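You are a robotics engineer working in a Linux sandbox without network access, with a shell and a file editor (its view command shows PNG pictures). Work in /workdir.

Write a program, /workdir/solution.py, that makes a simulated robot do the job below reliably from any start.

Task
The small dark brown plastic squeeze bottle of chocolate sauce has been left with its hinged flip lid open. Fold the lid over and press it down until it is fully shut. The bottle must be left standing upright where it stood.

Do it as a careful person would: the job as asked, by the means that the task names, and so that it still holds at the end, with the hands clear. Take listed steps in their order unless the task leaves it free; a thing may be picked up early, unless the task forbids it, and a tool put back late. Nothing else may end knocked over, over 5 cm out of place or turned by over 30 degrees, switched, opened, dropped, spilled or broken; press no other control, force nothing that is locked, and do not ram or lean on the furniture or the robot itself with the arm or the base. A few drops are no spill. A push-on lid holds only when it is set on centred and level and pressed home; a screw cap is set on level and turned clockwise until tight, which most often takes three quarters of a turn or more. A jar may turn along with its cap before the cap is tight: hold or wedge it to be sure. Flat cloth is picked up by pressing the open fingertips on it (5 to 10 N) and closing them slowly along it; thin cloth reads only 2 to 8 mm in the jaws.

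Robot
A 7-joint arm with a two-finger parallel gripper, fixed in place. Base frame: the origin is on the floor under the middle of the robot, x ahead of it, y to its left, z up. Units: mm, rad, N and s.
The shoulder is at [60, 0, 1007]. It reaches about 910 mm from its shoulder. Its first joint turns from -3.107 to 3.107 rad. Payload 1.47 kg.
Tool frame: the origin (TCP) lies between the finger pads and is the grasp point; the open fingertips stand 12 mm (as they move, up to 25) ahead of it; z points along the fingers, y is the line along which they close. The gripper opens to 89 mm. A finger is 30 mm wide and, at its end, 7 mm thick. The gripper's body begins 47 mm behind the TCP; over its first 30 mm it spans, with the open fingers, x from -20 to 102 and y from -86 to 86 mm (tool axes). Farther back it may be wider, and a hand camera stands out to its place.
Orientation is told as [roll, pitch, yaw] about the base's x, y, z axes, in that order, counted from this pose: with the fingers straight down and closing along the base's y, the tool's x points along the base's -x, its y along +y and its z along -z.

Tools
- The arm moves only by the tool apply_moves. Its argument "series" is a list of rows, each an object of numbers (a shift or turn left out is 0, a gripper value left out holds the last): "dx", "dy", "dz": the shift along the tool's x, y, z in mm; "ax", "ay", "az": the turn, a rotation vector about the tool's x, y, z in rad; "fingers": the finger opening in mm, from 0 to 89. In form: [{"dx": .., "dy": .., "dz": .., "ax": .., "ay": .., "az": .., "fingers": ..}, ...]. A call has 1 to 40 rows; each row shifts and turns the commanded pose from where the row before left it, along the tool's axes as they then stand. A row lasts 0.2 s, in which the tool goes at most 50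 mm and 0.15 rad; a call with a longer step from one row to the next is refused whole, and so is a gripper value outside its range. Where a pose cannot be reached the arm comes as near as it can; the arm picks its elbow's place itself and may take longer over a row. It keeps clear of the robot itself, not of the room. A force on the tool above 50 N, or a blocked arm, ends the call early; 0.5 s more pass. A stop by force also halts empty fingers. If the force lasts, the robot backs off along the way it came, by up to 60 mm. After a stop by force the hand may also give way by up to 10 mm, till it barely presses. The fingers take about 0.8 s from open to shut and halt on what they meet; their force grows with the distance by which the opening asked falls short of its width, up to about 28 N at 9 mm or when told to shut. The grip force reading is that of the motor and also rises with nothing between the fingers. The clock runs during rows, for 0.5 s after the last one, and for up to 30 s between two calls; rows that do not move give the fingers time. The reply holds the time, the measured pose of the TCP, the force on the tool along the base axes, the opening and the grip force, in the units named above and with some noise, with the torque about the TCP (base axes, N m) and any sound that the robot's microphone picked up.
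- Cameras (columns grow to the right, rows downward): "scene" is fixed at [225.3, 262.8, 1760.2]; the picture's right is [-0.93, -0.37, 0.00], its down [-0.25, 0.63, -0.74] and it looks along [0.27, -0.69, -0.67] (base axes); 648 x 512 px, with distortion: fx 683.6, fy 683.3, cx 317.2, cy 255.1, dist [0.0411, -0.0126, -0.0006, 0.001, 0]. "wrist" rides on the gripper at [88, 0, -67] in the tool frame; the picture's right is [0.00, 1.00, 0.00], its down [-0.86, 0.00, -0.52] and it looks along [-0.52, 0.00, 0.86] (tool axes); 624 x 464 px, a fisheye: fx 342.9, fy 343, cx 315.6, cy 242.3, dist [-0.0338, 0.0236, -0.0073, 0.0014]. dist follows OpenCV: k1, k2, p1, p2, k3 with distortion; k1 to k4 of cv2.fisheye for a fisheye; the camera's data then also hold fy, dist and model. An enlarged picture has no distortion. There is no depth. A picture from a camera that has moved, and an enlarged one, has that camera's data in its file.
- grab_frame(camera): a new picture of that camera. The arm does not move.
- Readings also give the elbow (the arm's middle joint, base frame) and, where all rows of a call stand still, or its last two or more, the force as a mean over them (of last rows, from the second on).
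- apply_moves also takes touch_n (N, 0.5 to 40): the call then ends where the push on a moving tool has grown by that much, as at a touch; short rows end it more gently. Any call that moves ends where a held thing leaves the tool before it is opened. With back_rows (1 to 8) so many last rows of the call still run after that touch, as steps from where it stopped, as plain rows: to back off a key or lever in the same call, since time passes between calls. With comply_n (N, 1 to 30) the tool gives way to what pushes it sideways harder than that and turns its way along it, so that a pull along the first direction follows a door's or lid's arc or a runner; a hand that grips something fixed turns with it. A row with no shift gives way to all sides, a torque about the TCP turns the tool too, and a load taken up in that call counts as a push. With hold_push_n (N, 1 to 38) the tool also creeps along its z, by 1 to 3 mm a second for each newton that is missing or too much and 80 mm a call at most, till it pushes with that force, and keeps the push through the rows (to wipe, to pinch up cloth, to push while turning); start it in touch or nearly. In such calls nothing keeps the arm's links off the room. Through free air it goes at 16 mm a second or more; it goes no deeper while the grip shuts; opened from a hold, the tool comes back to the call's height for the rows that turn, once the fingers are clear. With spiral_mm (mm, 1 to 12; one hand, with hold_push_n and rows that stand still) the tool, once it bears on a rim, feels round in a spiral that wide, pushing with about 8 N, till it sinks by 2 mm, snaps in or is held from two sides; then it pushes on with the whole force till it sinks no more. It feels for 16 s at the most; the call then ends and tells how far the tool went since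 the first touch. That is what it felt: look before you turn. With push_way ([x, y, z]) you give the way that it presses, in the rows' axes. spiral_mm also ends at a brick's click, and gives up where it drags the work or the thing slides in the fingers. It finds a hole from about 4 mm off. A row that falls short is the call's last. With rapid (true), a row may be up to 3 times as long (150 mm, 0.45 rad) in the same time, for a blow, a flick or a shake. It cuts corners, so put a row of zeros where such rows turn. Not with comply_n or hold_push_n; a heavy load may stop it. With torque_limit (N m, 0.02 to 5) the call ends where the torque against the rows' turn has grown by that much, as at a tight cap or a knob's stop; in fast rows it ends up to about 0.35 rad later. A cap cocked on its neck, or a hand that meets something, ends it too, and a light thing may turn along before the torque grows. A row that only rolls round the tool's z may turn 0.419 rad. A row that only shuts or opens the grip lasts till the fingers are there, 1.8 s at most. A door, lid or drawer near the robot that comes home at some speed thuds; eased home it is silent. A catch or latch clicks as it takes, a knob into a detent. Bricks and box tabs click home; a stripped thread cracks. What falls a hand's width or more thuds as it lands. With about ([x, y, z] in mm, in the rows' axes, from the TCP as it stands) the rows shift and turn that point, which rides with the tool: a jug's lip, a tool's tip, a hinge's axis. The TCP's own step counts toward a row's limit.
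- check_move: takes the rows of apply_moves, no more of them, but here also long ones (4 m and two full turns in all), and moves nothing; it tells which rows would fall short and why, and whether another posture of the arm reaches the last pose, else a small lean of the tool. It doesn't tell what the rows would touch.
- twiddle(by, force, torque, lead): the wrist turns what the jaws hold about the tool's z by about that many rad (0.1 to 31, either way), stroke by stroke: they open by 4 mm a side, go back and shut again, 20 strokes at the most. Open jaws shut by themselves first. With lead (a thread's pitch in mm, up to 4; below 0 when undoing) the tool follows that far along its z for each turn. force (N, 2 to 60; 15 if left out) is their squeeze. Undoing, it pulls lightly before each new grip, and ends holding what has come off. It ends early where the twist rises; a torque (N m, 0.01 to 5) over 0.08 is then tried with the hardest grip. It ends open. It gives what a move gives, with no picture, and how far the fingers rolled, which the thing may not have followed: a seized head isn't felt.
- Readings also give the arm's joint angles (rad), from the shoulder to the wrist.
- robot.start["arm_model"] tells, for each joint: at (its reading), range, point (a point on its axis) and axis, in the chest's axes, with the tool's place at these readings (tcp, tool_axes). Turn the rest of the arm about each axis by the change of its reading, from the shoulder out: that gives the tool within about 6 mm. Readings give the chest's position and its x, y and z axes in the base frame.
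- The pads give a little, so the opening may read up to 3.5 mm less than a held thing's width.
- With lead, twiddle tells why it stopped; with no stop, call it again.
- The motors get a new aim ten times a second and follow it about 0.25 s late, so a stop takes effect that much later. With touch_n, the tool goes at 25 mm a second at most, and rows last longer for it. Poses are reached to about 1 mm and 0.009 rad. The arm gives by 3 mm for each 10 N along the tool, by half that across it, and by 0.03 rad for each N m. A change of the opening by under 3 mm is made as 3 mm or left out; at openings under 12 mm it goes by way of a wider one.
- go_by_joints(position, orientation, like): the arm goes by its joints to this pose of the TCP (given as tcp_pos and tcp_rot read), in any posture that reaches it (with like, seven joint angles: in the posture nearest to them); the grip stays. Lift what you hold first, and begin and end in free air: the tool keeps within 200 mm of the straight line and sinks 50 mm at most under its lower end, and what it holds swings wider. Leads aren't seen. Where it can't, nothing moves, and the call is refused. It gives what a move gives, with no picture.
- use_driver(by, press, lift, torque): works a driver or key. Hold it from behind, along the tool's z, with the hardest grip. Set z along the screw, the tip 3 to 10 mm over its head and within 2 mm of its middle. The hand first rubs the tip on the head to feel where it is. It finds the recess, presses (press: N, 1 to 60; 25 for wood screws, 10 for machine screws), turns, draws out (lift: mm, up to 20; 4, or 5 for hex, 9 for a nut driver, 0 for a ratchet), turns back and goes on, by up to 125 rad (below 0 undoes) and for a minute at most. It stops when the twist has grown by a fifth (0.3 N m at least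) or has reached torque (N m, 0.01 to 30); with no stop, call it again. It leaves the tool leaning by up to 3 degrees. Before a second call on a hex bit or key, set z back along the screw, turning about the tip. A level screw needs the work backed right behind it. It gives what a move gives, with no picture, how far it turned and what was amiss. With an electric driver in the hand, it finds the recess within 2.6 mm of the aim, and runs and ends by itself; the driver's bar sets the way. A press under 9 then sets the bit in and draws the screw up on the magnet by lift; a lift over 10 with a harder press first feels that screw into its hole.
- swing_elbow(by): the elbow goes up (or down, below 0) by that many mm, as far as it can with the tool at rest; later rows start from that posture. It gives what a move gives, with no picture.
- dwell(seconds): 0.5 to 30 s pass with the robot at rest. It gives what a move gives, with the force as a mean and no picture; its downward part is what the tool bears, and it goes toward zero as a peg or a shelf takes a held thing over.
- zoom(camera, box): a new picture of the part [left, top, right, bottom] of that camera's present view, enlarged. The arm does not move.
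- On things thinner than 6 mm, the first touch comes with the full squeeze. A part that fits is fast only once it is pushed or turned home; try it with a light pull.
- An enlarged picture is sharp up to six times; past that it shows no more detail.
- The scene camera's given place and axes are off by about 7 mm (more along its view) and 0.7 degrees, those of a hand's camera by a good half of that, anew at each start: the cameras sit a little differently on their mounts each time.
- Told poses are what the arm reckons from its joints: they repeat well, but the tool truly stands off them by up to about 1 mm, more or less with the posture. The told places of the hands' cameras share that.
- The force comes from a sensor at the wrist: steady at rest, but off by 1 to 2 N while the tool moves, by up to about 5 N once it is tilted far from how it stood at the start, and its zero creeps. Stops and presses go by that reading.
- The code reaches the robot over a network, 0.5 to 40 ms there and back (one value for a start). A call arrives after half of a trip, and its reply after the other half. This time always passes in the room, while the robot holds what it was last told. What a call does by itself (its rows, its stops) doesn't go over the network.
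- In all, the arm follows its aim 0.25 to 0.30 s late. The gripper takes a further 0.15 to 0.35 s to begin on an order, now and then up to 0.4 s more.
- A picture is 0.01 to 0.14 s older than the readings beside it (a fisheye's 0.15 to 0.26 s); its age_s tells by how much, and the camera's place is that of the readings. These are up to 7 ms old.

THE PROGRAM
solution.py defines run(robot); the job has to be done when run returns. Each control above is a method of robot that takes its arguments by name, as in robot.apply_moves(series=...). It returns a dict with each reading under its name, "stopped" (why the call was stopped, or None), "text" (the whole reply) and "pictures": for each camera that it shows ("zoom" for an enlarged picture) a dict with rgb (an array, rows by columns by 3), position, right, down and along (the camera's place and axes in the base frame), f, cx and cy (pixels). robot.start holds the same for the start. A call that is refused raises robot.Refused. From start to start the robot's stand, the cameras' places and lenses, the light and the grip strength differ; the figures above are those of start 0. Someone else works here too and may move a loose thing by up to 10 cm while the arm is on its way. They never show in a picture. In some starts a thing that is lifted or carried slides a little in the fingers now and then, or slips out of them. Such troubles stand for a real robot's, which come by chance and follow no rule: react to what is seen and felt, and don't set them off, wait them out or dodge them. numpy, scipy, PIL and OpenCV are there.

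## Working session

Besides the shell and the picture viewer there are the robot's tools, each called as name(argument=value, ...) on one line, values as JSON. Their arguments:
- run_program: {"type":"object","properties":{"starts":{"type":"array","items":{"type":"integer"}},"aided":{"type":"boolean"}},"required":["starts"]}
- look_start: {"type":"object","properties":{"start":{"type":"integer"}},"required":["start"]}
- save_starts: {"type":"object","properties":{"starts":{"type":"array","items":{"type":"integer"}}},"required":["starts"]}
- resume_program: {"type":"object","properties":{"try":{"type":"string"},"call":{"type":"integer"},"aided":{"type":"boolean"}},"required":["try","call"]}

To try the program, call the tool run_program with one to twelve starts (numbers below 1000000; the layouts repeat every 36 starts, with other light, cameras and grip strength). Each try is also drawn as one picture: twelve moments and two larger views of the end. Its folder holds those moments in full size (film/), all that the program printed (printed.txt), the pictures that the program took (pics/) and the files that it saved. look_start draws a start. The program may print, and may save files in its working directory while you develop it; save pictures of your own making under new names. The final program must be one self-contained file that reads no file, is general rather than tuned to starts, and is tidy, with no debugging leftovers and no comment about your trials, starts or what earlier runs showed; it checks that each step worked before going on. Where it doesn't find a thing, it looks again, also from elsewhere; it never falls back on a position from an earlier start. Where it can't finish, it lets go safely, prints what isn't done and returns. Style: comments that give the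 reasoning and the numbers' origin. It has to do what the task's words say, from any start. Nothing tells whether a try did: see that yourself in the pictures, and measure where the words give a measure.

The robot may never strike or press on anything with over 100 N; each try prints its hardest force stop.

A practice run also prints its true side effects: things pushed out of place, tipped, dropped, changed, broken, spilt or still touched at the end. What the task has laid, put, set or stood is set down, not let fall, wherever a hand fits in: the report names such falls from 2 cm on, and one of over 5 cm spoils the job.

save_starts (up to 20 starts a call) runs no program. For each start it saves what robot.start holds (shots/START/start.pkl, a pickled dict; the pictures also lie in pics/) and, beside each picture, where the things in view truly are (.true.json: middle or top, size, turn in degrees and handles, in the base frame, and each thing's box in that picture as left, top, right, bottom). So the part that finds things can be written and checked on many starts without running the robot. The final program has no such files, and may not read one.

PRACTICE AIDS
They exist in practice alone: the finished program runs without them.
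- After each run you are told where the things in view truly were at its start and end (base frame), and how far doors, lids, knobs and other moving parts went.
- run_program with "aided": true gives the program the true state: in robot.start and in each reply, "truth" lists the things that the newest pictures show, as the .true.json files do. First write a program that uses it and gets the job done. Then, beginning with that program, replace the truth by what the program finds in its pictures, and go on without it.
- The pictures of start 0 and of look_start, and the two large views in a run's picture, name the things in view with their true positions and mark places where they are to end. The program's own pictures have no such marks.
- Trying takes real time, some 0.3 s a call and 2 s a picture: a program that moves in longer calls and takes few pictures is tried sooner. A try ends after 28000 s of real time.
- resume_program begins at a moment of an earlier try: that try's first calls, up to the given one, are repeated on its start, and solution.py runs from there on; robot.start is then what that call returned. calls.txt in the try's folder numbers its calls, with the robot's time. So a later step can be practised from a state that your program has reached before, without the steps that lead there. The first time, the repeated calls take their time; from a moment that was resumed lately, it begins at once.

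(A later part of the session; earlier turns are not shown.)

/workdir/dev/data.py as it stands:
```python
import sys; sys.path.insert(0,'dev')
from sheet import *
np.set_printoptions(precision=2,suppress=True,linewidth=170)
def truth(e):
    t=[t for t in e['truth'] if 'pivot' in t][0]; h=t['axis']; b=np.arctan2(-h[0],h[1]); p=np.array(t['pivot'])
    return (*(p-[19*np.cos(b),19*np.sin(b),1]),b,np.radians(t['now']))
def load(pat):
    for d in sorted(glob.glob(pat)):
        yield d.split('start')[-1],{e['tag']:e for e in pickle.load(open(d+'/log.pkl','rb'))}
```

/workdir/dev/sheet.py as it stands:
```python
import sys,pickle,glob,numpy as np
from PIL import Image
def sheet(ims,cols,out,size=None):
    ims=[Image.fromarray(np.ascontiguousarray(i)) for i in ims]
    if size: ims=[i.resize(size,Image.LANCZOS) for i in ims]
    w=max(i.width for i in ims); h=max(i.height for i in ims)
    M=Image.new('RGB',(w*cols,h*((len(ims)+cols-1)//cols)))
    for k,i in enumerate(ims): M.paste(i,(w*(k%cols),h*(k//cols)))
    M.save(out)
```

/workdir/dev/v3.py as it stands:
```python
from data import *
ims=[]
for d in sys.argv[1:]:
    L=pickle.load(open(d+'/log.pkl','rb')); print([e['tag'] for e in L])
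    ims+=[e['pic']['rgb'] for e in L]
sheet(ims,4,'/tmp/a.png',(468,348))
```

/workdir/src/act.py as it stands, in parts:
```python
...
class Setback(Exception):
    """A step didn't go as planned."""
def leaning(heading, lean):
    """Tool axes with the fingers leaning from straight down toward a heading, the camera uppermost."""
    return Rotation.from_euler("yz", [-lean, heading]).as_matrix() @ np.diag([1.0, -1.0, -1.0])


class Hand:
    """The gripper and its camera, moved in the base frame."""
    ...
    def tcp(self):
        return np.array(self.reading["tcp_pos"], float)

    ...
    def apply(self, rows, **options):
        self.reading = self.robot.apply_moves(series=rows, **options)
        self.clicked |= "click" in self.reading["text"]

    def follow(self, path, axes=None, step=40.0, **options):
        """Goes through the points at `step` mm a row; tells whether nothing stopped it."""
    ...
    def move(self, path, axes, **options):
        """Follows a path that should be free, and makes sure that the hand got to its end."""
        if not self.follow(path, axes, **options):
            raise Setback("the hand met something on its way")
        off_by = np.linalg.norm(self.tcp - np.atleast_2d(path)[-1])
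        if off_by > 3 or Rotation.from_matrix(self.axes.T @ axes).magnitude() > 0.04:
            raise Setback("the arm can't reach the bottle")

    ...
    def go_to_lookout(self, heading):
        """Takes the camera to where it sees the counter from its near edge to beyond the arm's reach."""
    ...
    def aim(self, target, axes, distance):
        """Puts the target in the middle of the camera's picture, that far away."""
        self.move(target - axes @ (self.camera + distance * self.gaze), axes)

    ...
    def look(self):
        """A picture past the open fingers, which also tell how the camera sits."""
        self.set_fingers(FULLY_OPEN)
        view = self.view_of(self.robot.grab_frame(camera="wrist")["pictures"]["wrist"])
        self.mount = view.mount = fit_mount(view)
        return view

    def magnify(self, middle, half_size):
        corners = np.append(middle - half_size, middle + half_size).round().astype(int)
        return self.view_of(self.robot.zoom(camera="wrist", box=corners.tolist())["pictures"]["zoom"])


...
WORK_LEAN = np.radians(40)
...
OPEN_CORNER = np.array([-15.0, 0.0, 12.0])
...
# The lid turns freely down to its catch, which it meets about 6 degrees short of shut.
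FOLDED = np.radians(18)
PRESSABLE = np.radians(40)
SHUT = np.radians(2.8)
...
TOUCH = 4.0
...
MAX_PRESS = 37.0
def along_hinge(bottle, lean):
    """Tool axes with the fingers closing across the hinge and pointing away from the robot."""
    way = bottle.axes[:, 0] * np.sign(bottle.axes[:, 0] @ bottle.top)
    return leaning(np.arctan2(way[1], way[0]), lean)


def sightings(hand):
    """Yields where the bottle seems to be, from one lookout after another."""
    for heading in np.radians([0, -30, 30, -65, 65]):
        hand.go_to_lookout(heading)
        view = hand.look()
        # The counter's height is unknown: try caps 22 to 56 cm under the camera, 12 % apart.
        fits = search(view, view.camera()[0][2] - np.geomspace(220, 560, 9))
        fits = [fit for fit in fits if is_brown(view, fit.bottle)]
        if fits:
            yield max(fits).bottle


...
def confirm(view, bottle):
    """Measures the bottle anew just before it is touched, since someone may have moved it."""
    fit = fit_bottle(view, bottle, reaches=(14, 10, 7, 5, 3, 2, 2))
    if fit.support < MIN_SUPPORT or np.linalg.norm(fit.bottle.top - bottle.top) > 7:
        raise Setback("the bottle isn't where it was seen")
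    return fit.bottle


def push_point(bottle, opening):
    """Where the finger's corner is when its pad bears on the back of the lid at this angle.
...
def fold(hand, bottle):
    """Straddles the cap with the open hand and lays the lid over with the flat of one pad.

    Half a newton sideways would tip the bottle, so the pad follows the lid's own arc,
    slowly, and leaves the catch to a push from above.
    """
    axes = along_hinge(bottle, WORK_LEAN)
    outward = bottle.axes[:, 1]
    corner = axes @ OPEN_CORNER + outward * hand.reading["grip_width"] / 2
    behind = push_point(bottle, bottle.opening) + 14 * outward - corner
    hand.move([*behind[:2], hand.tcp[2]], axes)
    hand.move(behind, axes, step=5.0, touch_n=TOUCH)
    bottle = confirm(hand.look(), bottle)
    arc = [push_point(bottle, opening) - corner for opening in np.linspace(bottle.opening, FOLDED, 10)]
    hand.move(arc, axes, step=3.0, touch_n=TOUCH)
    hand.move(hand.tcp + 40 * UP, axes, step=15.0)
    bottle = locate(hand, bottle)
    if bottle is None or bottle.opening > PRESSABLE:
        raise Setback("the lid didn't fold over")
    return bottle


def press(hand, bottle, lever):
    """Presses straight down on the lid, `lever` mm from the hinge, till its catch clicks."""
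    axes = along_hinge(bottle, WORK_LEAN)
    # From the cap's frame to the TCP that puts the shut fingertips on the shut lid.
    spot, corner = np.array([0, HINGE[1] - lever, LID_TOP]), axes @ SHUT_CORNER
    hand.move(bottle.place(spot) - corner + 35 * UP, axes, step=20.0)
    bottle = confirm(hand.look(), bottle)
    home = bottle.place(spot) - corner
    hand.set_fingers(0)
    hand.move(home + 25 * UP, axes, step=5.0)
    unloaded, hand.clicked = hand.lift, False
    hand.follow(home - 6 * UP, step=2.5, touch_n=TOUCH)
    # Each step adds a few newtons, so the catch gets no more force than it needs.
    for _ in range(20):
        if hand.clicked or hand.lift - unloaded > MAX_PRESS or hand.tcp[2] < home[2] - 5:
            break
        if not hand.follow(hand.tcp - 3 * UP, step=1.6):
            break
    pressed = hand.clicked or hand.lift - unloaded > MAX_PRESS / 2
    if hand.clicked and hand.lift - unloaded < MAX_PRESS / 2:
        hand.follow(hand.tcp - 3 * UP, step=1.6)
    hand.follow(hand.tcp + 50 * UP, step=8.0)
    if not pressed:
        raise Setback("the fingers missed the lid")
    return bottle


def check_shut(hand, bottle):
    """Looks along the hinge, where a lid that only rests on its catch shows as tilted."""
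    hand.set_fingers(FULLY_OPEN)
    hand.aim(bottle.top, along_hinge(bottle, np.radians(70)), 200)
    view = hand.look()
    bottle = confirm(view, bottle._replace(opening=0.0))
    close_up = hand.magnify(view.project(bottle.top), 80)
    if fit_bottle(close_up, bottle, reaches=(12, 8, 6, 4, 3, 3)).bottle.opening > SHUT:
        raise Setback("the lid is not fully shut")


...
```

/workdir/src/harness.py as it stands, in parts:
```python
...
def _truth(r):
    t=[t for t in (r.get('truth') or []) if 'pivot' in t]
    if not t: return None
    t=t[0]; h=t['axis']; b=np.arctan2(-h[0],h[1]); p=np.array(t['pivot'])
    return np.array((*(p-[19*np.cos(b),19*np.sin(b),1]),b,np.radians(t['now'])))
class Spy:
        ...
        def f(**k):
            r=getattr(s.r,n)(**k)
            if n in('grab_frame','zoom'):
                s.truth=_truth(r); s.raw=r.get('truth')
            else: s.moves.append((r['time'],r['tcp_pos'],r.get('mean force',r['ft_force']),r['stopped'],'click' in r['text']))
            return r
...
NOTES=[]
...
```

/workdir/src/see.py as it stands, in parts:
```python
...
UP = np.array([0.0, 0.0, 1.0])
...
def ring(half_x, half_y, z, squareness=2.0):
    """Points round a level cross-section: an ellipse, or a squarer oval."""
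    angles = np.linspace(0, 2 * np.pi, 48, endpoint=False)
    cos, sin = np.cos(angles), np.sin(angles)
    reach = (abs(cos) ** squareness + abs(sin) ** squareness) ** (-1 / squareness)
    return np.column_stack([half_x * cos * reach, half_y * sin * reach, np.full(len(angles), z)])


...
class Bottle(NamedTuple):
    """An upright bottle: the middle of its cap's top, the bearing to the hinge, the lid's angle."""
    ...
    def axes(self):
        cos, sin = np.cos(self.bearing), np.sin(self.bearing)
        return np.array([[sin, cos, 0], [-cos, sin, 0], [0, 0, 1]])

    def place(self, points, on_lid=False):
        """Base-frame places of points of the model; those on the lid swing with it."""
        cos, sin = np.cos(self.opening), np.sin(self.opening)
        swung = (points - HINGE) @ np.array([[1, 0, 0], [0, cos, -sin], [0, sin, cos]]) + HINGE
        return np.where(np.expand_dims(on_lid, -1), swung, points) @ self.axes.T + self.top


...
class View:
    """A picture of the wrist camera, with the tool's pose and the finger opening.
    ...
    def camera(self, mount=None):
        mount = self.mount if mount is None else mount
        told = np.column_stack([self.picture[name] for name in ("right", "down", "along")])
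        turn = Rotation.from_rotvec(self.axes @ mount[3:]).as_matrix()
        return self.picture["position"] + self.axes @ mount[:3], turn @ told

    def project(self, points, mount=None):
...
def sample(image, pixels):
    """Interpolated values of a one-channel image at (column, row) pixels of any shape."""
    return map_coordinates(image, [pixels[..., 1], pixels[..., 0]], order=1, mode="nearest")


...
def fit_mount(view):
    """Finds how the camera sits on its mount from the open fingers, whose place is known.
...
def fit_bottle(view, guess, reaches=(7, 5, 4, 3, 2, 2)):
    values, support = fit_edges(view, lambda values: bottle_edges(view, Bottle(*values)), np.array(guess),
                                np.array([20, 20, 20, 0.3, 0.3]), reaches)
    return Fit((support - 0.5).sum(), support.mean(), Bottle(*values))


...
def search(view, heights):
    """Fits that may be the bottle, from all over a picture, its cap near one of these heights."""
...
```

View /tmp/a.png

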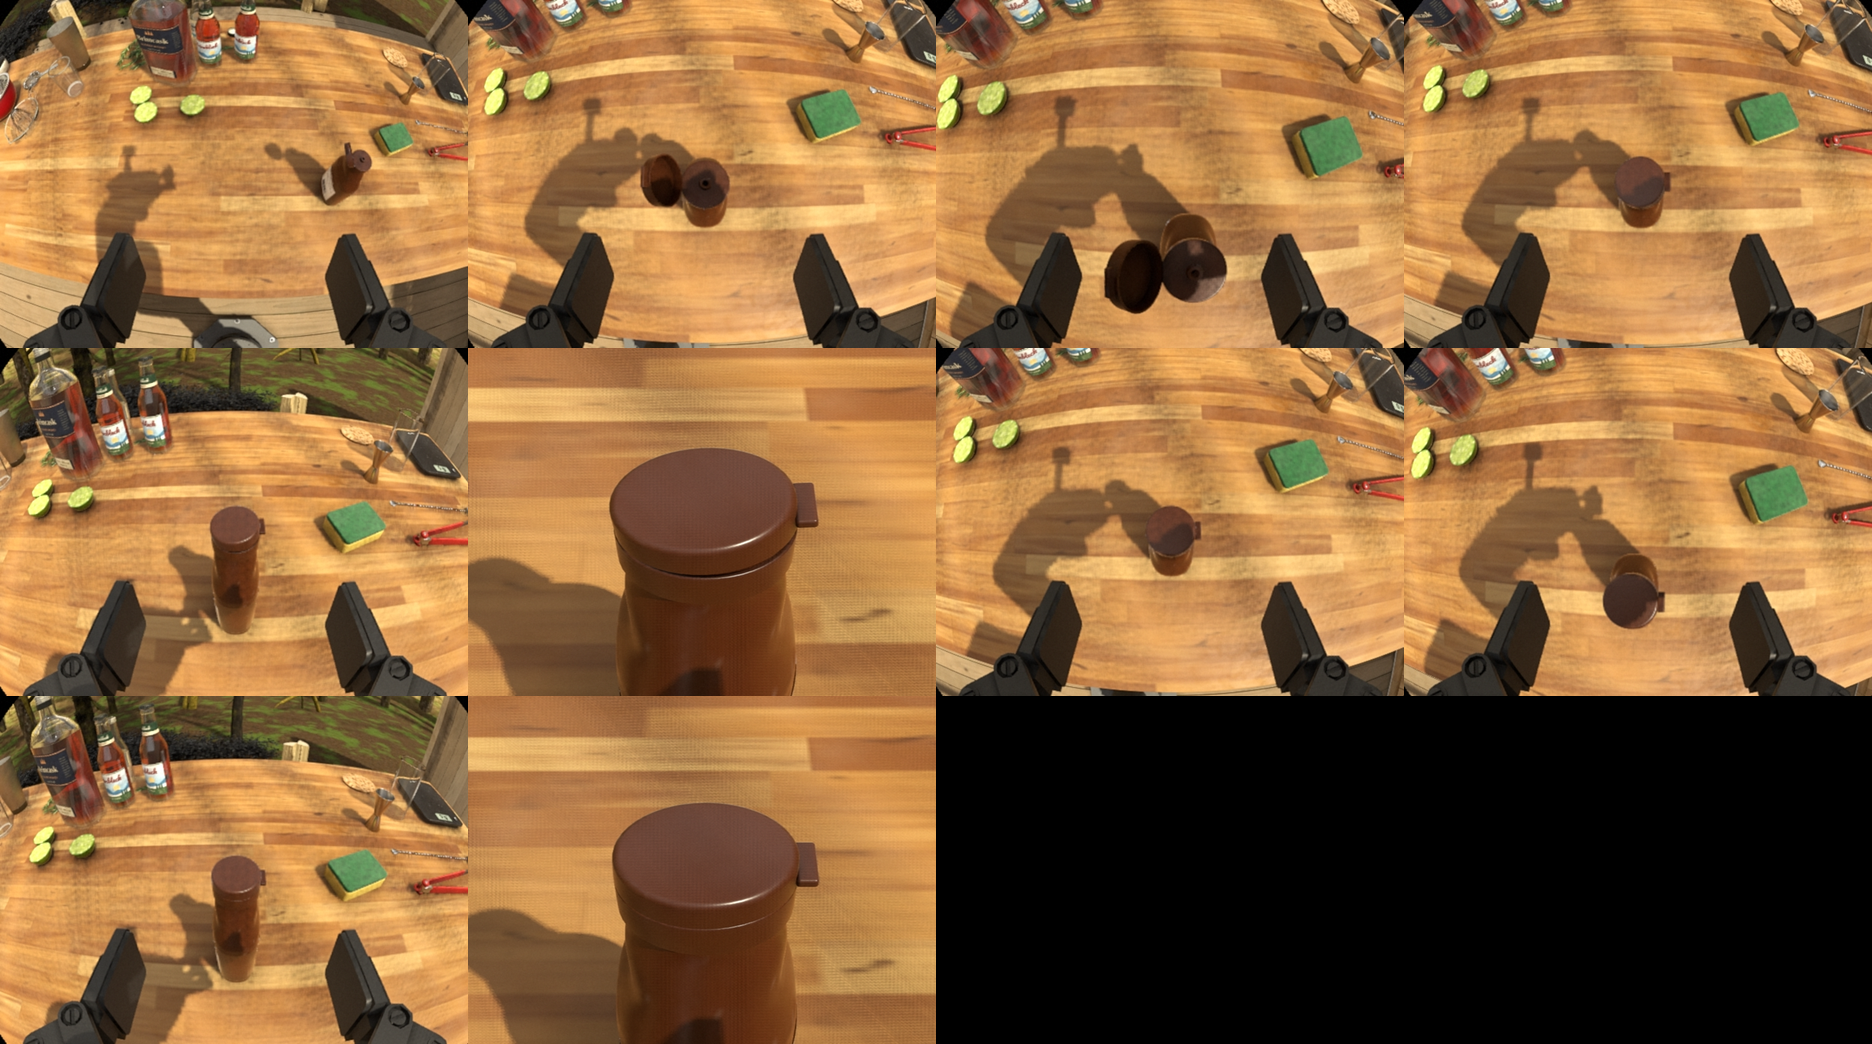

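```bash
cd /workdir; python - <<'EOF'
s=open('src/act.py').read()
s=s.replace("if off_by > 3 or","if off_by > 4 or")
s=s.replace("FOLDED = np.radians(18)","FOLDED = np.radians(20)")
s=s.replace("""        hand.go_to_lookout(heading)
        view = hand.look()
""","""        try:
            hand.go_to_lookout(heading)
        except hand.robot.Refused:
            continue
        view = hand.look()
""")
i=s.index("    axes = along_hinge(bottle, WORK_LEAN)\n    outward"); j=s.index("    arc = [")
s=s[:i]+"""    axes = along_hinge(bottle, WORK_LEAN)
    outward = bottle.axes[:, 1]
    corner = axes @ OPEN_CORNER + outward * hand.reading["grip_width"] / 2
    behind = push_point(bottle, bottle.opening) + 14 * outward - corner
    hand.move([*behind[:2], (bottle.top + 60 * UP - corner)[2]], axes, step=25.0)
    bottle = confirm(hand.look(), bottle)
    behind = push_point(bottle, bottle.opening) + 14 * outward - corner
    hand.move(behind, axes, step=5.0, touch_n=TOUCH)
    bottle = confirm(hand.look(), bottle)
"""+s[j:]
i=s.index("    # Each step adds a few"); j=s.index("def check_shut")
s=s[:i]+"""    # The arm gives, so each step adds about 3 N and the catch gets no more force than it needs.
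    steps = 0
    while not hand.clicked and hand.lift - unloaded < MAX_PRESS and hand.tcp[2] > home[2] - 5 and steps < 20:
        steps += 1
        if not hand.follow(hand.tcp - 3 * UP, step=1.6):
            break
    push = hand.lift - unloaded
    if hand.clicked and push < 10:
        # A weak catch clicks under so little force that it gets one more step, to be home.
        hand.follow(hand.tcp - 3 * UP, step=1.6)
    hand.follow(hand.tcp + (3 * steps + 35) * UP, step=8.0)
    if not hand.clicked and push < MAX_PRESS / 2:
        raise Setback("the fingers missed the lid")
    return bottle


"""+s[j:]
s=s.replace("""    bottle = confirm(view, bottle._replace(opening=0.0))
    close_up = hand.magnify(view.project(bottle.top), 80)
    if fit_bottle(close_up, bottle, reaches=(12, 8, 6, 4, 3, 3)).bottle.opening > SHUT:
""","""    fits = search(view, [bottle.z])
    if not fits:
        raise Setback("the bottle isn't seen standing upright")
    bottle = max(fits).bottle
    close_up = hand.magnify(view.project(bottle.top), 80)
    if abs(fit_bottle(close_up, bottle, reaches=(12, 8, 6, 4, 3, 3)).bottle.opening) > SHUT:
""")
open('src/act.py','w').write(s)
EOF
cat > src/h_move.py <<'EOF'
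def prepare(robot):
    # carry the bottle elsewhere first, with the truth
    h=Hand(robot); h.go_to_lookout(0.0); r=robot.grab_frame(camera='wrist'); T=Bottle(*_truth(r))
    rng=np.random.default_rng(int(abs(robot.start['pictures']['wrist']['rgb'].astype(int).sum())))
    a=rng.uniform(0,2*np.pi); d=100*np.array([np.cos(a),np.sin(a),0]); yaw=np.radians(rng.uniform(-30,30))
    R=leaning(0,np.radians(75)); g=T.top-75*UP+[-8,0,0]
    h.move([g+[-110,0,170]],R); h.move([g+[-110,0,25]],R); h.move(g,R,step=15.)
    h.apply([{'fingers':30},{'dx':0.},{'dx':0.}])
    R2=leaning(yaw,np.radians(75)); h.follow(g+12*UP,R,step=8.); h.follow(g+d+12*UP,R2,step=15.); h.follow(g+d+1.0*UP,R2,step=3.)
    h.apply([{'fingers':89},{'dx':0.},{'dx':0.}])
    back=-110*np.array([np.cos(yaw),np.sin(yaw),0])
    h.follow([g+d+back+25*UP,g+d+back+200*UP],R2,step=25.)
    NOTES.append(f'moved {np.round(d[:2])} {np.degrees(yaw):.0f}')
    r=robot.grab_frame(camera='wrist'); robot.start={**h.reading,'pictures':r['pictures']}
EOF
cat src/see.py src/act.py src/harness.py src/h_move.py > solution.py; python -c "import ast;ast.parse(open('solution.py').read())"
```

```text
(no output)
```

run_program(starts=[18,19,20,21,22,23], aided=true)

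```text
start 18: the program ran to its end; ended at 86 s after 43 calls; force stops 0; side effects: chocolate sauce was pushed out of place; picture: runs/014_start18/film.png
truly, at the start (base frame, mm): chocolate sauce bottle flip lid middle [620.0, -218.0, 1083.0], turned to 120.0 degrees (shut 0.0, open 150.0)
truly, at the end (base frame, mm): chocolate sauce bottle flip lid middle [705.0, -199.0, 1071.0], turned to -0.0 degrees (shut 0.0, open 150.0); chocolate sauce bottle middle [705.0, -198.0, 983.0], turned -3.0 degrees; twist-off cap middle [1006.0, -74.0, 1124.0], turned -138.0 degrees; sponge middle [750.0, -450.0, 916.0]; twist-off cap middle [988.0, 22.0, 1124.0], turned -106.0 degrees
truly, parts that move: chocolate sauce bottle flip lid turns from 0 (shut) to 150 (open) degrees: 120 at the start, -0 to 120 on the way, -0 at the end
Done: the lid is shut and the bottle stands upright.
moved [85. 53.] -0 | sight 0.81 [2.4 -0.8 -0.4 0.6 0.7]@120.0 | locat 0.84 [0.7 0.3 -0.1 1.0 -0.2]@120.0 | fold 0.89 [0.5 -0.2 -1.3 0.4 -0.4]@120.0 | fold 0.84 [-0.1 -0.4 -0.5 0.4 -0.2]@120.0 | locat 0.79 [0.2 -0.4 0.1 0.1 1.9]@17.3 | press 0.93 [0.2 -0.4 -0.0 -1.3 3.4]@17.3 | check 0.85 [-0.3 -0.0 0.8 2.1 -1.2]@-0.0 | checkz 0.55 [-1.0 -0.5 0.8 0.1 -0.3]@-0.0

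start 19: the program ran to its end; ended at 91 s after 44 calls; force stops 0; side effects: chocolate sauce was pushed out of place; picture: runs/014_start19/film.png
truly, at the start (base frame, mm): chocolate sauce bottle flip lid middle [620.0, -169.0, 1083.0], turned to 120.0 degrees (shut 0.0, open 150.0)
truly, at the end (base frame, mm): chocolate sauce bottle flip lid middle [635.0, -305.0, 1071.0], turned to -0.0 degrees (shut 0.0, open 150.0); chocolate sauce bottle middle [635.0, -304.0, 983.0], turned -26.0 degrees; sponge middle [750.0, -400.0, 916.0]
truly, parts that move: chocolate sauce bottle flip lid turns from 0 (shut) to 150 (open) degrees: 120 at the start, -0 to 120 on the way, -0 at the end
Done: the lid is shut and the bottle stands upright.
moved [ 15. -99.] -26 | sight 0.88 [0.4 4.2 2.1 1.0 -1.6]@120.0 | locat 0.85 [0.2 1.8 0.0 0.4 -0.9]@120.0 | fold 0.92 [0.2 0.9 -0.7 0.7 -0.5]@120.0 | fold 0.86 [-0.0 1.2 -1.4 0.7 0.0]@120.0 | locat 0.84 [-0.1 0.8 -1.2 -0.2 6.6]@16.3 | press 0.86 [0.2 0.7 0.4 -0.1 2.2]@16.3 | check 0.86 [0.6 0.9 -0.3 -0.0 1.3]@-0.0 | checkz 0.62 [-0.1 1.0 0.4 0.0 0.3]@-0.0

start 20: the program ran to its end; ended at 82 s after 43 calls; force stops 0; side effects: chocolate sauce was pushed out of place; picture: runs/014_start20/film.png
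truly, at the start (base frame, mm): chocolate sauce bottle flip lid middle [670.0, -219.0, 1083.0], turned to 120.0 degrees (shut 0.0, open 150.0)
truly, at the end (base frame, mm): chocolate sauce bottle flip lid middle [764.0, -290.0, 1071.0], turned to -0.0 degrees (shut 0.0, open 150.0); chocolate sauce bottle middle [764.0, -290.0, 983.0], turned -14.0 degrees; sponge middle [800.0, -450.0, 916.0]; twist-off cap middle [1056.0, -74.0, 1124.0], turned -138.0 degrees
truly, parts that move: chocolate sauce bottle flip lid turns from 0 (shut) to 150 (open) degrees: 120 at the start, -0 to 120 on the way, -0 at the end
Done: the lid is shut and the bottle stands upright.
moved [ 93. -37.] -14 | sight 0.77 [5.9 1.2 2.3 1.2 -1.3]@120.0 | locat 0.95 [2.6 1.2 3.1 1.5 0.0]@120.0 | fold 0.87 [2.5 1.6 3.6 1.4 -1.3]@120.0 | fold 0.89 [1.5 1.1 2.8 1.3 -0.7]@120.0 | locat 0.86 [2.0 1.2 1.4 -1.0 4.6]@16.9 | press 0.88 [2.2 1.7 4.8 -1.0 0.3]@16.9 | check 0.92 [1.5 -0.0 2.1 0.9 0.0]@-0.0 | checkz 0.63 [-0.5 0.3 3.7 0.1 0.0]@-0.0

start 21: the program ran to its end; ended at 84 s after 43 calls; force stops 0; side effects: chocolate sauce was pushed out of place; picture: runs/014_start21/film.png
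truly, at the start (base frame, mm): chocolate sauce bottle flip lid middle [620.0, -119.0, 1083.0], turned to 120.0 degrees (shut 0.0, open 150.0)
truly, at the end (base frame, mm): chocolate sauce bottle flip lid middle [701.0, -209.0, 1071.0], turned to -0.0 degrees (shut 0.0, open 150.0); chocolate sauce bottle middle [701.0, -209.0, 983.0], turned -5.0 degrees; sponge middle [750.0, -350.0, 916.0]
truly, parts that move: chocolate sauce bottle flip lid turns from 0 (shut) to 150 (open) degrees: 120 at the start, 0 to 120 on the way, -0 at the end
Done: the lid is shut and the bottle stands upright.
moved [ 82. -57.] -5 | sight 0.73 [4.5 0.2 -2.5 0.6 0.3]@120.0 | locat 0.84 [2.0 1.7 -1.6 0.9 0.7]@120.0 | fold 0.86 [1.6 1.5 -1.0 0.7 -0.9]@120.0 | fold 0.86 [1.1 1.2 -0.8 0.6 -0.3]@120.0 | locat 0.76 [1.3 1.7 -0.9 -0.7 0.8]@17.8 | press 0.93 [1.5 1.0 -0.3 -1.1 1.9]@17.8 | check 0.88 [1.6 1.7 -0.3 0.6 0.1]@-0.0 | checkz 0.65 [0.5 1.5 0.9 0.2 -0.3]@-0.0

start 22: the program ran to its end; ended at 92 s after 46 calls; force stops 0; side effects: chocolate sauce was pushed out of place; picture: runs/014_start22/film.png
truly, at the start (base frame, mm): chocolate sauce bottle flip lid middle [620.0, -219.0, 1083.0], turned to 120.0 degrees (shut 0.0, open 150.0); chocolate sauce bottle middle [620.0, -250.0, 983.0], turned 0.0 degrees
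truly, at the end (base frame, mm): chocolate sauce bottle flip lid middle [557.0, -176.0, 1071.0], turned to -0.0 degrees (shut 0.0, open 150.0); chocolate sauce bottle middle [557.0, -175.0, 983.0], turned -18.0 degrees
truly, parts that move: chocolate sauce bottle flip lid turns from 0 (shut) to 150 (open) degrees: 120 at the start, -0 to 120 on the way, -0 at the end
Done: the lid is shut and the bottle stands upright.
moved [-63.  77.] -17 | sight 0.57 [532.2 88.8 -44.1 99.2 -16.9]@120.0 | sight 0.68 [2.5 -0.6 -2.0 1.1 -3.5]@120.0 | locat 0.90 [0.6 -0.6 -1.6 0.7 0.1]@120.0 | fold 0.91 [0.4 -0.4 -1.8 0.7 -0.7]@120.0 | fold 0.90 [0.2 -0.5 -0.8 0.9 -0.5]@120.0 | locat 0.87 [0.3 -0.1 0.3 0.1 1.4]@18.7 | press 0.96 [0.5 -0.3 0.3 -0.5 1.7]@18.7 | check 0.90 [0.9 -0.5 0.4 1.0 -0.5]@-0.0 | checkz 0.64 [-0.3 -0.5 0.8 0.0 -0.2]@-0.0

start 23: the program ran to its end; ended at 85 s after 43 calls; force stops 0; side effects: chocolate sauce was pushed out of place; picture: runs/014_start23/film.png
truly, at the start (base frame, mm): chocolate sauce bottle flip lid middle [620.0, -168.0, 1083.0], turned to 120.0 degrees (shut 0.0, open 150.0); chocolate sauce bottle middle [620.0, -200.0, 983.0], turned 0.0 degrees
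truly, at the end (base frame, mm): chocolate sauce bottle flip lid middle [685.0, -276.0, 1071.0], turned to -0.0 degrees (shut 0.0, open 150.0); chocolate sauce bottle middle [685.0, -276.0, 983.0], turned -7.0 degrees; sponge middle [750.0, -400.0, 916.0]
truly, parts that move: chocolate sauce bottle flip lid turns from 0 (shut) to 150 (open) degrees: 120 at the start, -0 to 120 on the way, -0 at the end
Done: the lid is shut and the bottle stands upright.
moved [ 65. -76.] -7 | sight 0.82 [-0.2 6.1 -0.0 1.2 -3.3]@120.0 | locat 0.89 [1.3 1.1 -1.8 0.8 -0.2]@120.0 | fold 0.86 [0.7 1.3 -0.7 1.1 -1.6]@120.0 | fold 0.87 [0.6 0.6 -0.3 0.8 -1.1]@120.0 | locat 0.88 [0.5 0.7 0.8 -0.6 0.4]@18.9 | press 0.89 [0.8 0.5 0.8 0.3 0.6]@18.9 | check 0.83 [0.6 1.1 -0.3 -1.4 1.8]@-0.0 | checkz 0.55 [-0.4 0.6 0.9 -0.1 -0.1]@-0.0
```

```bash
cd /workdir; python dev/v3.py runs/014_start22; python - <<'EOF'
import pickle,glob
M=pickle.load(open('/workdir/runs/014_start20/moves.pkl','rb'))
for m in M[-16:]: print('  ',m[:3],m[4])
EOF
```

```text
['sightings', 'sightings', 'locate', 'fold', 'fold', 'locate', 'press', 'check_shut', 'check_shutz']
   (50.6, [759.5, -336.4, 1104.6], [-0.73, -0.7, 0.37]) False
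   (52.2, [759.3, -336.5, 1144.4], [-0.75, -0.39, 0.42]) False
   (53.5, [713.1, -276.8, 1159.7], [-1.1, -0.28, -0.02]) False
   (57.2, [762.0, -292.9, 1137.6], [-0.47, -0.85, 0.18]) False
   (59.6, [762.0, -293.1, 1137.4], [-0.72, -0.62, 0.33]) False
   (61.0, [761.7, -293.5, 1131.3], [-0.71, -0.58, 0.37]) False
   (64.2, [762.0, -293.7, 1109.0], [-0.7, -0.8, 1.6]) False
   (65.6, [761.9, -293.7, 1108.7], [-0.63, -0.68, 3.53]) False
   (66.9, [761.8, -293.6, 1108.5], [-0.6, -0.71, 5.99]) False
   (68.2, [761.6, -293.6, 1108.2], [-0.57, -0.67, 8.56]) False
   (69.6, [761.7, -294.2, 1106.4], [-0.45, -1.13, 9.14]) True
   (70.9, [761.6, -294.2, 1106.4], [-2.18, -0.52, 12.12]) False
   (73.1, [762.4, -293.9, 1140.6], [-0.69, -0.58, 0.35]) False
   (75.2, [762.3, -293.8, 1140.7], [-0.75, -0.6, 0.27]) False
   (77.2, [677.8, -264.4, 1122.9], [-0.84, -1.01, 0.15]) False
   (81.7, [678.2, -264.6, 1249.9], [-0.65, -0.9, 0.47]) False
```

View /tmp/a.png

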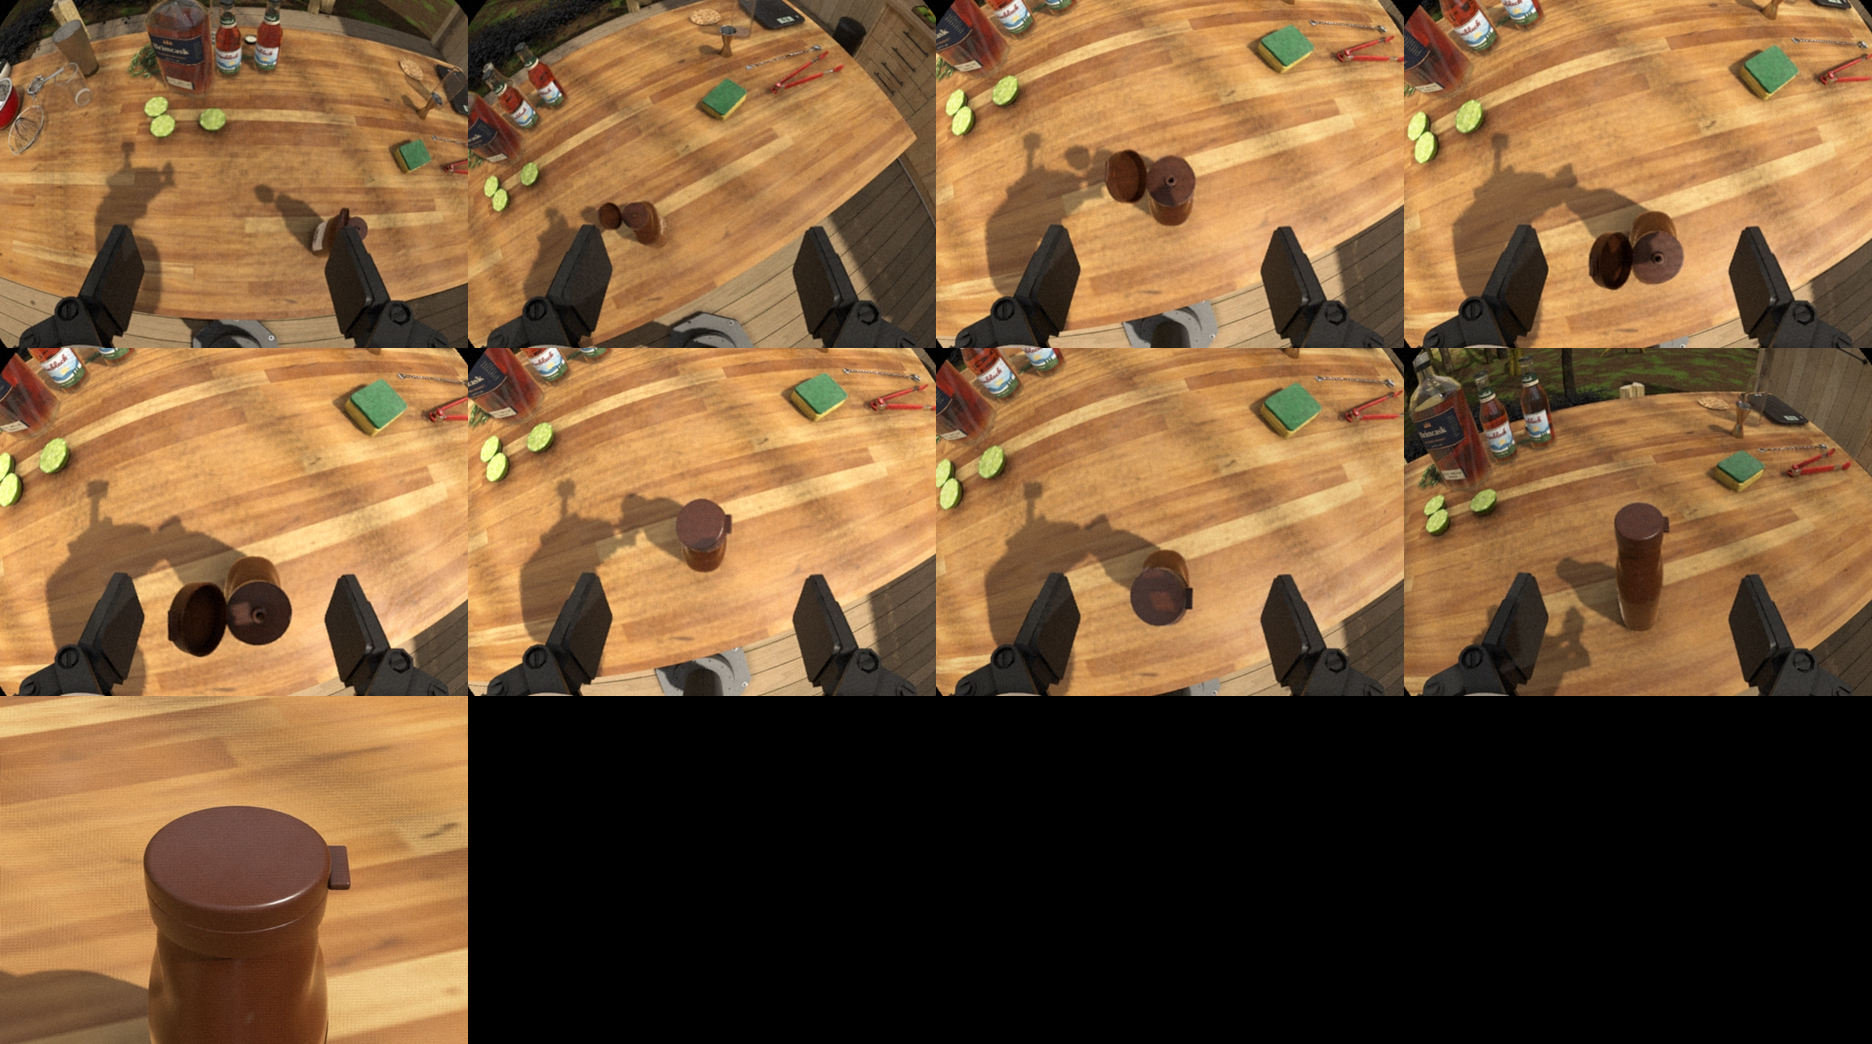

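```bash
cd /workdir; cat > src/h_look.py <<'EOF'
def _run(robot):
    h=Hand(robot)
    for heading in np.radians([0,-30,30,-65,65]):
        try: h.go_to_lookout(heading)
        except robot.Refused as e: NOTES.append('refused '+str(e)[:60]); continue
        NOTES.append(str(np.round(h.reading['joint angles'],1).tolist())); h.look()
    h.aim(np.array([620,-250,1066.]),leaning(0,WORK_LEAN),200); NOTES.append(str(np.round(h.reading['joint angles'],1).tolist()))
EOF
cat src/see.py src/act.py src/harness.py src/h_look.py > solution.py
```

```text
(no output)
```

run_program(starts=[24,25,26,27,28,29], aided=true)

```text
start 24: the program ran to its end; ended at 27 s after 16 calls; force stops 0; side effects: none; picture: runs/015_start24/film.png
truly, at the start (base frame, mm): chocolate sauce bottle flip lid middle [620.0, -119.0, 1083.0], turned to 120.0 degrees (shut 0.0, open 150.0); chocolate sauce bottle middle [620.0, -150.0, 983.0], turned 0.0 degrees
truly, at the end (base frame, mm): chocolate sauce bottle flip lid middle [620.0, -119.0, 1083.0], turned to 120.0 degrees (shut 0.0, open 150.0); chocolate sauce bottle middle [620.0, -150.0, 983.0], turned 0.0 degrees; sponge middle [750.0, -350.0, 916.0]; spirit measure middle [900.0, -450.0, 944.0], turned -90.0 degrees
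truly, parts that move: chocolate sauce bottle flip lid turns from 0 (shut) to 150 (open) degrees: 120 at the start, 120 to 120 on the way, 120 at the end
[0.0, -0.6, -0.0, 2.0, -0.0, 0.8, 0.0] | [-0.5, -0.6, -0.0, 2.0, -0.0, 0.8, 0.0] | [0.5, -0.6, 0.0, 2.0, 0.0, 0.8, -0.0] | [-1.1, -0.6, -0.0, 2.0, -0.0, 0.8, 0.0] | [1.1, -0.6, 0.0, 2.0, 0.0, 0.8, -0.0] | [0.9, -0.5, -1.2, 1.9, -0.3, 0.7, -0.3]

start 25: the program ran to its end; ended at 26 s after 16 calls; force stops 0; side effects: none; picture: runs/015_start25/film.png
truly, at the start (base frame, mm): chocolate sauce bottle flip lid middle [620.0, -219.0, 1083.0], turned to 120.0 degrees (shut 0.0, open 150.0); chocolate sauce bottle middle [620.0, -250.0, 983.0], turned 0.0 degrees
truly, at the end (base frame, mm): chocolate sauce bottle flip lid middle [620.0, -219.0, 1083.0], turned to 120.0 degrees (shut 0.0, open 150.0); chocolate sauce bottle middle [620.0, -250.0, 983.0], turned 0.0 degrees; sponge middle [750.0, -450.0, 916.0]
truly, parts that move: chocolate sauce bottle flip lid turns from 0 (shut) to 150 (open) degrees: 120 at the start, 120 to 120 on the way, 120 at the end
[0.0, -0.6, -0.0, 2.0, -0.0, 0.8, 0.0] | [-0.5, -0.6, -0.0, 2.0, -0.0, 0.8, 0.0] | [0.5, -0.6, 0.0, 2.0, 0.0, 0.8, -0.0] | [-1.1, -0.6, -0.0, 2.0, -0.0, 0.8, 0.0] | [1.1, -0.6, 0.0, 2.0, 0.0, 0.8, -0.0] | [0.9, -0.5, -1.2, 1.9, -0.2, 0.8, -0.3]

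start 26: the program crashed; ended at 27 s after 16 calls; force stops 0; side effects: none; picture: runs/015_start26/film.png
truly, at the start (base frame, mm): chocolate sauce bottle flip lid middle [620.0, -168.0, 1083.0], turned to 120.0 degrees (shut 0.0, open 150.0)
truly, at the end (base frame, mm): chocolate sauce bottle flip lid middle [620.0, -168.0, 1083.0], turned to 120.0 degrees (shut 0.0, open 150.0); chocolate sauce bottle middle [620.0, -200.0, 983.0], turned 0.0 degrees; sponge middle [750.0, -400.0, 916.0]
truly, parts that move: chocolate sauce bottle flip lid turns from 0 (shut) to 150 (open) degrees: 120 at the start, 120 to 120 on the way, 120 at the end
[0.0, -0.6, -0.0, 2.0, -0.0, 0.8, 0.0] | [-0.5, -0.6, -0.0, 2.0, -0.0, 0.8, 0.0] | [0.5, -0.6, 0.0, 2.0, 0.0, 0.8, -0.0] | [-1.1, -0.6, -0.0, 2.0, -0.0, 0.8, 0.0] | [1.1, -0.6, 0.0, 2.0, 0.0, 0.8, -0.0]
Traceback (most recent call last):
  File "solution.py", line 641, in run
    prepare(SPY); _run(SPY)
                  ~~~~^^^^^
  File "solution.py", line 651, in _run
    h.aim(np.array([620,-250,1066.]),leaning(0,WORK_LEAN),200); NOTES.append(str(np.round(h.reading['joint angles'],1).tolist()))
    ~~~~~^^^^^^^^^^^^^^^^^^^^^^^^^^^^^^^^^^^^^^^^^^^^^^^^^^^^^
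  File "solution.py", line 419, in aim
    self.move(target - axes @ (self.camera + distance * self.gaze), axes)
    ~~~~~~~~~^^^^^^^^^^^^^^^^^^^^^^^^^^^^^^^^^^^^^^^^^^^^^^^^^^^^^^^^^^^^
  File "solution.py", line 395, in move
    raise Setback("the arm can't reach the bottle")
<run_path>.Setback: the arm can't reach the bottle

start 27: the program ran to its end; ended at 24 s after 16 calls; force stops 0; side effects: none; picture: runs/015_start27/film.png
truly, at the start (base frame, mm): chocolate sauce bottle flip lid middle [620.0, -119.0, 1083.0], turned to 120.0 degrees (shut 0.0, open 150.0)
truly, at the end (base frame, mm): chocolate sauce bottle flip lid middle [620.0, -119.0, 1083.0], turned to 120.0 degrees (shut 0.0, open 150.0); chocolate sauce bottle middle [620.0, -150.0, 983.0], turned 0.0 degrees; sponge middle [750.0, -350.0, 916.0]; spirit measure middle [900.0, -450.0, 944.0], turned -90.0 degrees
truly, parts that move: chocolate sauce bottle flip lid turns from 0 (shut) to 150 (open) degrees: 120 at the start, 120 to 120 on the way, 120 at the end
[0.0, -0.6, -0.0, 2.0, -0.0, 0.8, 0.0] | [-0.5, -0.6, -0.0, 2.0, -0.0, 0.8, 0.0] | [0.5, -0.6, 0.0, 2.0, 0.0, 0.8, -0.0] | [-1.1, -0.6, -0.0, 2.0, -0.0, 0.8, 0.0] | [1.1, -0.6, 0.0, 2.0, 0.0, 0.8, -0.0] | [0.8, -0.5, -1.2, 1.9, -0.2, 0.8, -0.3]

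start 28: the program ran to its end; ended at 23 s after 16 calls; force stops 0; side effects: none; picture: runs/015_start28/film.png
truly, at the start (base frame, mm): chocolate sauce bottle flip lid middle [620.0, -218.0, 1083.0], turned to 120.0 degrees (shut 0.0, open 150.0)
truly, at the end (base frame, mm): chocolate sauce bottle flip lid middle [620.0, -218.0, 1083.0], turned to 120.0 degrees (shut 0.0, open 150.0); chocolate sauce bottle middle [620.0, -250.0, 983.0], turned 0.0 degrees; sponge middle [750.0, -450.0, 916.0]
truly, parts that move: chocolate sauce bottle flip lid turns from 0 (shut) to 150 (open) degrees: 120 at the start, 120 to 120 on the way, 120 at the end
[-0.0, -0.6, 0.0, 2.0, 0.0, 0.8, -0.0] | [-0.5, -0.6, -0.0, 2.0, -0.0, 0.8, 0.0] | [0.5, -0.6, 0.0, 2.0, 0.0, 0.8, -0.0] | [-1.1, -0.6, -0.0, 2.0, -0.0, 0.8, 0.0] | [1.1, -0.6, 0.0, 2.0, 0.0, 0.8, -0.0] | [0.9, -0.5, -1.2, 1.9, -0.3, 0.8, -0.3]

start 29: the program ran to its end; ended at 27 s after 16 calls; force stops 0; side effects: none; picture: runs/015_start29/film.png
truly, at the start (base frame, mm): chocolate sauce bottle flip lid middle [620.0, -169.0, 1083.0], turned to 120.0 degrees (shut 0.0, open 150.0); chocolate sauce bottle middle [620.0, -200.0, 983.0], turned 0.0 degrees
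truly, at the end (base frame, mm): chocolate sauce bottle flip lid middle [620.0, -169.0, 1083.0], turned to 120.0 degrees (shut 0.0, open 150.0); chocolate sauce bottle middle [620.0, -200.0, 983.0], turned 0.0 degrees; sponge middle [750.0, -400.0, 916.0]
truly, parts that move: chocolate sauce bottle flip lid turns from 0 (shut) to 150 (open) degrees: 120 at the start, 120 to 120 on the way, 120 at the end
[0.0, -0.6, -0.0, 2.0, -0.0, 0.8, 0.0] | [-0.5, -0.6, -0.0, 2.0, -0.0, 0.8, 0.0] | [0.5, -0.6, 0.0, 2.0, 0.0, 0.8, -0.0] | [-1.1, -0.6, -0.0, 2.0, -0.0, 0.8, 0.0] | [1.1, -0.6, 0.0, 2.0, 0.0, 0.8, -0.0] | [0.9, -0.5, -1.2, 1.9, -0.3, 0.8, -0.3]
```

```bash
cd /workdir; tail -3 runs/015_start26/calls.txt | cut -c1-600; python - <<'EOF'
import pickle
print(pickle.load(open('/workdir/runs/015_start26/moves.pkl','rb'))[-1], pickle.load(open('/workdir/runs/015_start25/moves.pkl','rb'))[-1])
EOF
cat > dev/t6.py <<'EOF'
from data import *
import sys,time; sys.path.insert(0,'src')
import see; from see import *
from multiprocessing import Pool
J=[]
for d in sorted(glob.glob(sys.argv[1])):
    L=pickle.load(open(d+'/log.pkl','rb')); T=[truth(e) for e in L if any('pivot' in t for t in e['truth'])][0]
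    J+=[(d[-2:],k,e,Bottle(*T)) for k,e in enumerate(L)]
def share(view,b):
    inside = view.project(b.place(np.vstack([ring(12, 12, z) for z in (-5, -20, -35, -50)])))
    red, green = (sample(view.colour[..., channel], inside) + 4 for channel in (0, 1))
    return np.mean((red > 1.2 * green) & (red < 2.2 * green))
def job(j):
    cv2.setNumThreads(1); s,k,e,T=j; see.MIN_SUPPORT=.45
    v=View(e['pic'],e['pos'],e['axes'],e['width'],np.zeros(6)); v.mount=fit_mount(v)
    F=search(v,v.camera()[0][2]-np.geomspace(220,560,9))
    t=[f for f in F if np.linalg.norm(f.bottle.top-T.top)<15]; n=[f for f in F if np.linalg.norm(f.bottle.top-T.top)>=15]
    fm=lambda f:f'{f.support:.2f} e{f.evidence:.0f} c{share(v,f.bottle):.2f} op{np.degrees(f.bottle.opening):.0f}'
    return f'{s} {k} true: {fm(max(t)) if t else "-":28} false: '+'; '.join(fm(f)+f' {np.round(f.bottle.top).astype(int)}' for f in sorted(n)[::-1][:3] if share(v,f.bottle)>.35)
if __name__=='__main__':
    with Pool(2) as p: print('\n'.join(p.map(job,J)))
EOF
time OMP_NUM_THREADS=1 OPENBLAS_NUM_THREADS=1 python dev/t6.py 'runs/015_*'; python dev/v3.py runs/015_start24 runs/015_start26
```

```text
14 22.3 s apply_moves
15 22.3 s grab_frame
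16 27.1 s apply_moves
(27.1, [570.2, -247.4, 1154.1], [0.67, -0.6, 0.14], None, False) (26.3, [568.2, -249.7, 1157.5], [0.1, -0.71, -0.46], None, False)
24 0 true: 0.76 e20 c1.00 op120         false: 
24 1 true: 0.82 e33 c1.00 op121         false: 
24 2 true: -                            false: 0.47 e-2 c1.00 op-10 [ 684 -249  920]
24 3 true: -                            false: 0.49 e-0 c0.99 op158 [ 397 -529  840]; 0.47 e-1 c1.00 op165 [ 399 -532  836]
24 4 true: -                            false: 0.46 e-2 c0.85 op40 [258 450 927]; 0.46 e-2 c1.00 op81 [261 448 939]; 0.45 e-2 c0.90 op7 [382 570 857]
25 0 true: 0.80 e23 c1.00 op118         false: 
25 1 true: 0.89 e34 c1.00 op122         false: 
25 2 true: -                            false: 
25 3 true: 0.80 e29 c1.00 op119         false: 0.52 e1 c1.00 op103 [ 392 -573  867]; 0.51 e1 c1.00 op-11 [ 391 -572  874]
25 4 true: -                            false: 
26 0 true: 0.74 e19 c1.00 op115         false: 
26 1 true: 0.87 e36 c1.00 op120         false: 0.52 e1 c0.70 op123 [1088  128  978]; 0.51 e1 c0.78 op-3 [1095  131  969]
26 2 true: -                            false: 
26 3 true: 0.73 e17 c1.00 op-7          false: 0.53 e2 c1.00 op50 [ 382 -551  942]; 0.50 e-0 c0.88 op135 [ 369 -485  958]
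26 4 true: -                            false: 
27 0 true: 0.81 e24 c1.00 op119         false: 
27 1 true: 0.86 e36 c1.00 op119         false: 
27 2 true: 0.53 e2 c1.00 op121          false: 
27 3 true: -                            false: 0.66 e7 c0.68 op151 [ 400 -526  844]; 0.66 e7 c0.67 op149 [ 399 -525  848]
27 4 true: -                            false: 
28 0 true: 0.77 e22 c1.00 op118         false: 
28 1 true: 0.89 e35 c1.00 op120         false: 0.57 e4 c0.62 op20 [1000  104 1047]
28 2 true: -                            false: 
28 3 true: 0.78 e27 c1.00 op119         false: 
28 4 true: -                            false: 
29 0 true: 0.68 e15 c1.00 op120         false: 
29 1 true: 0.76 e25 c1.00 op122         false: 0.53 e2 c0.69 op122 [1060  109 1000]; 0.50 e0 c0.71 op119 [1054  105 1003]
29 2 true: -                            false: 0.56 e3 c0.92 op104 [365 354 826]; 0.56 e3 c0.94 op104 [363 356 817]
29 3 true: -                            false: 0.70 e15 c1.00 op14 [ 638 -192 1041]; 0.69 e13 c1.00 op17 [ 646 -188 1031]; 0.52 e1 c1.00 op52 [ 393 -570  879]
29 4 true: -                            false: 
['_run', '_run', '_run', '_run', '_run']
['_run', '_run', '_run', '_run', '_run']
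real	1m49.242s
user	3m21.435s
sys	0m1.057s
```

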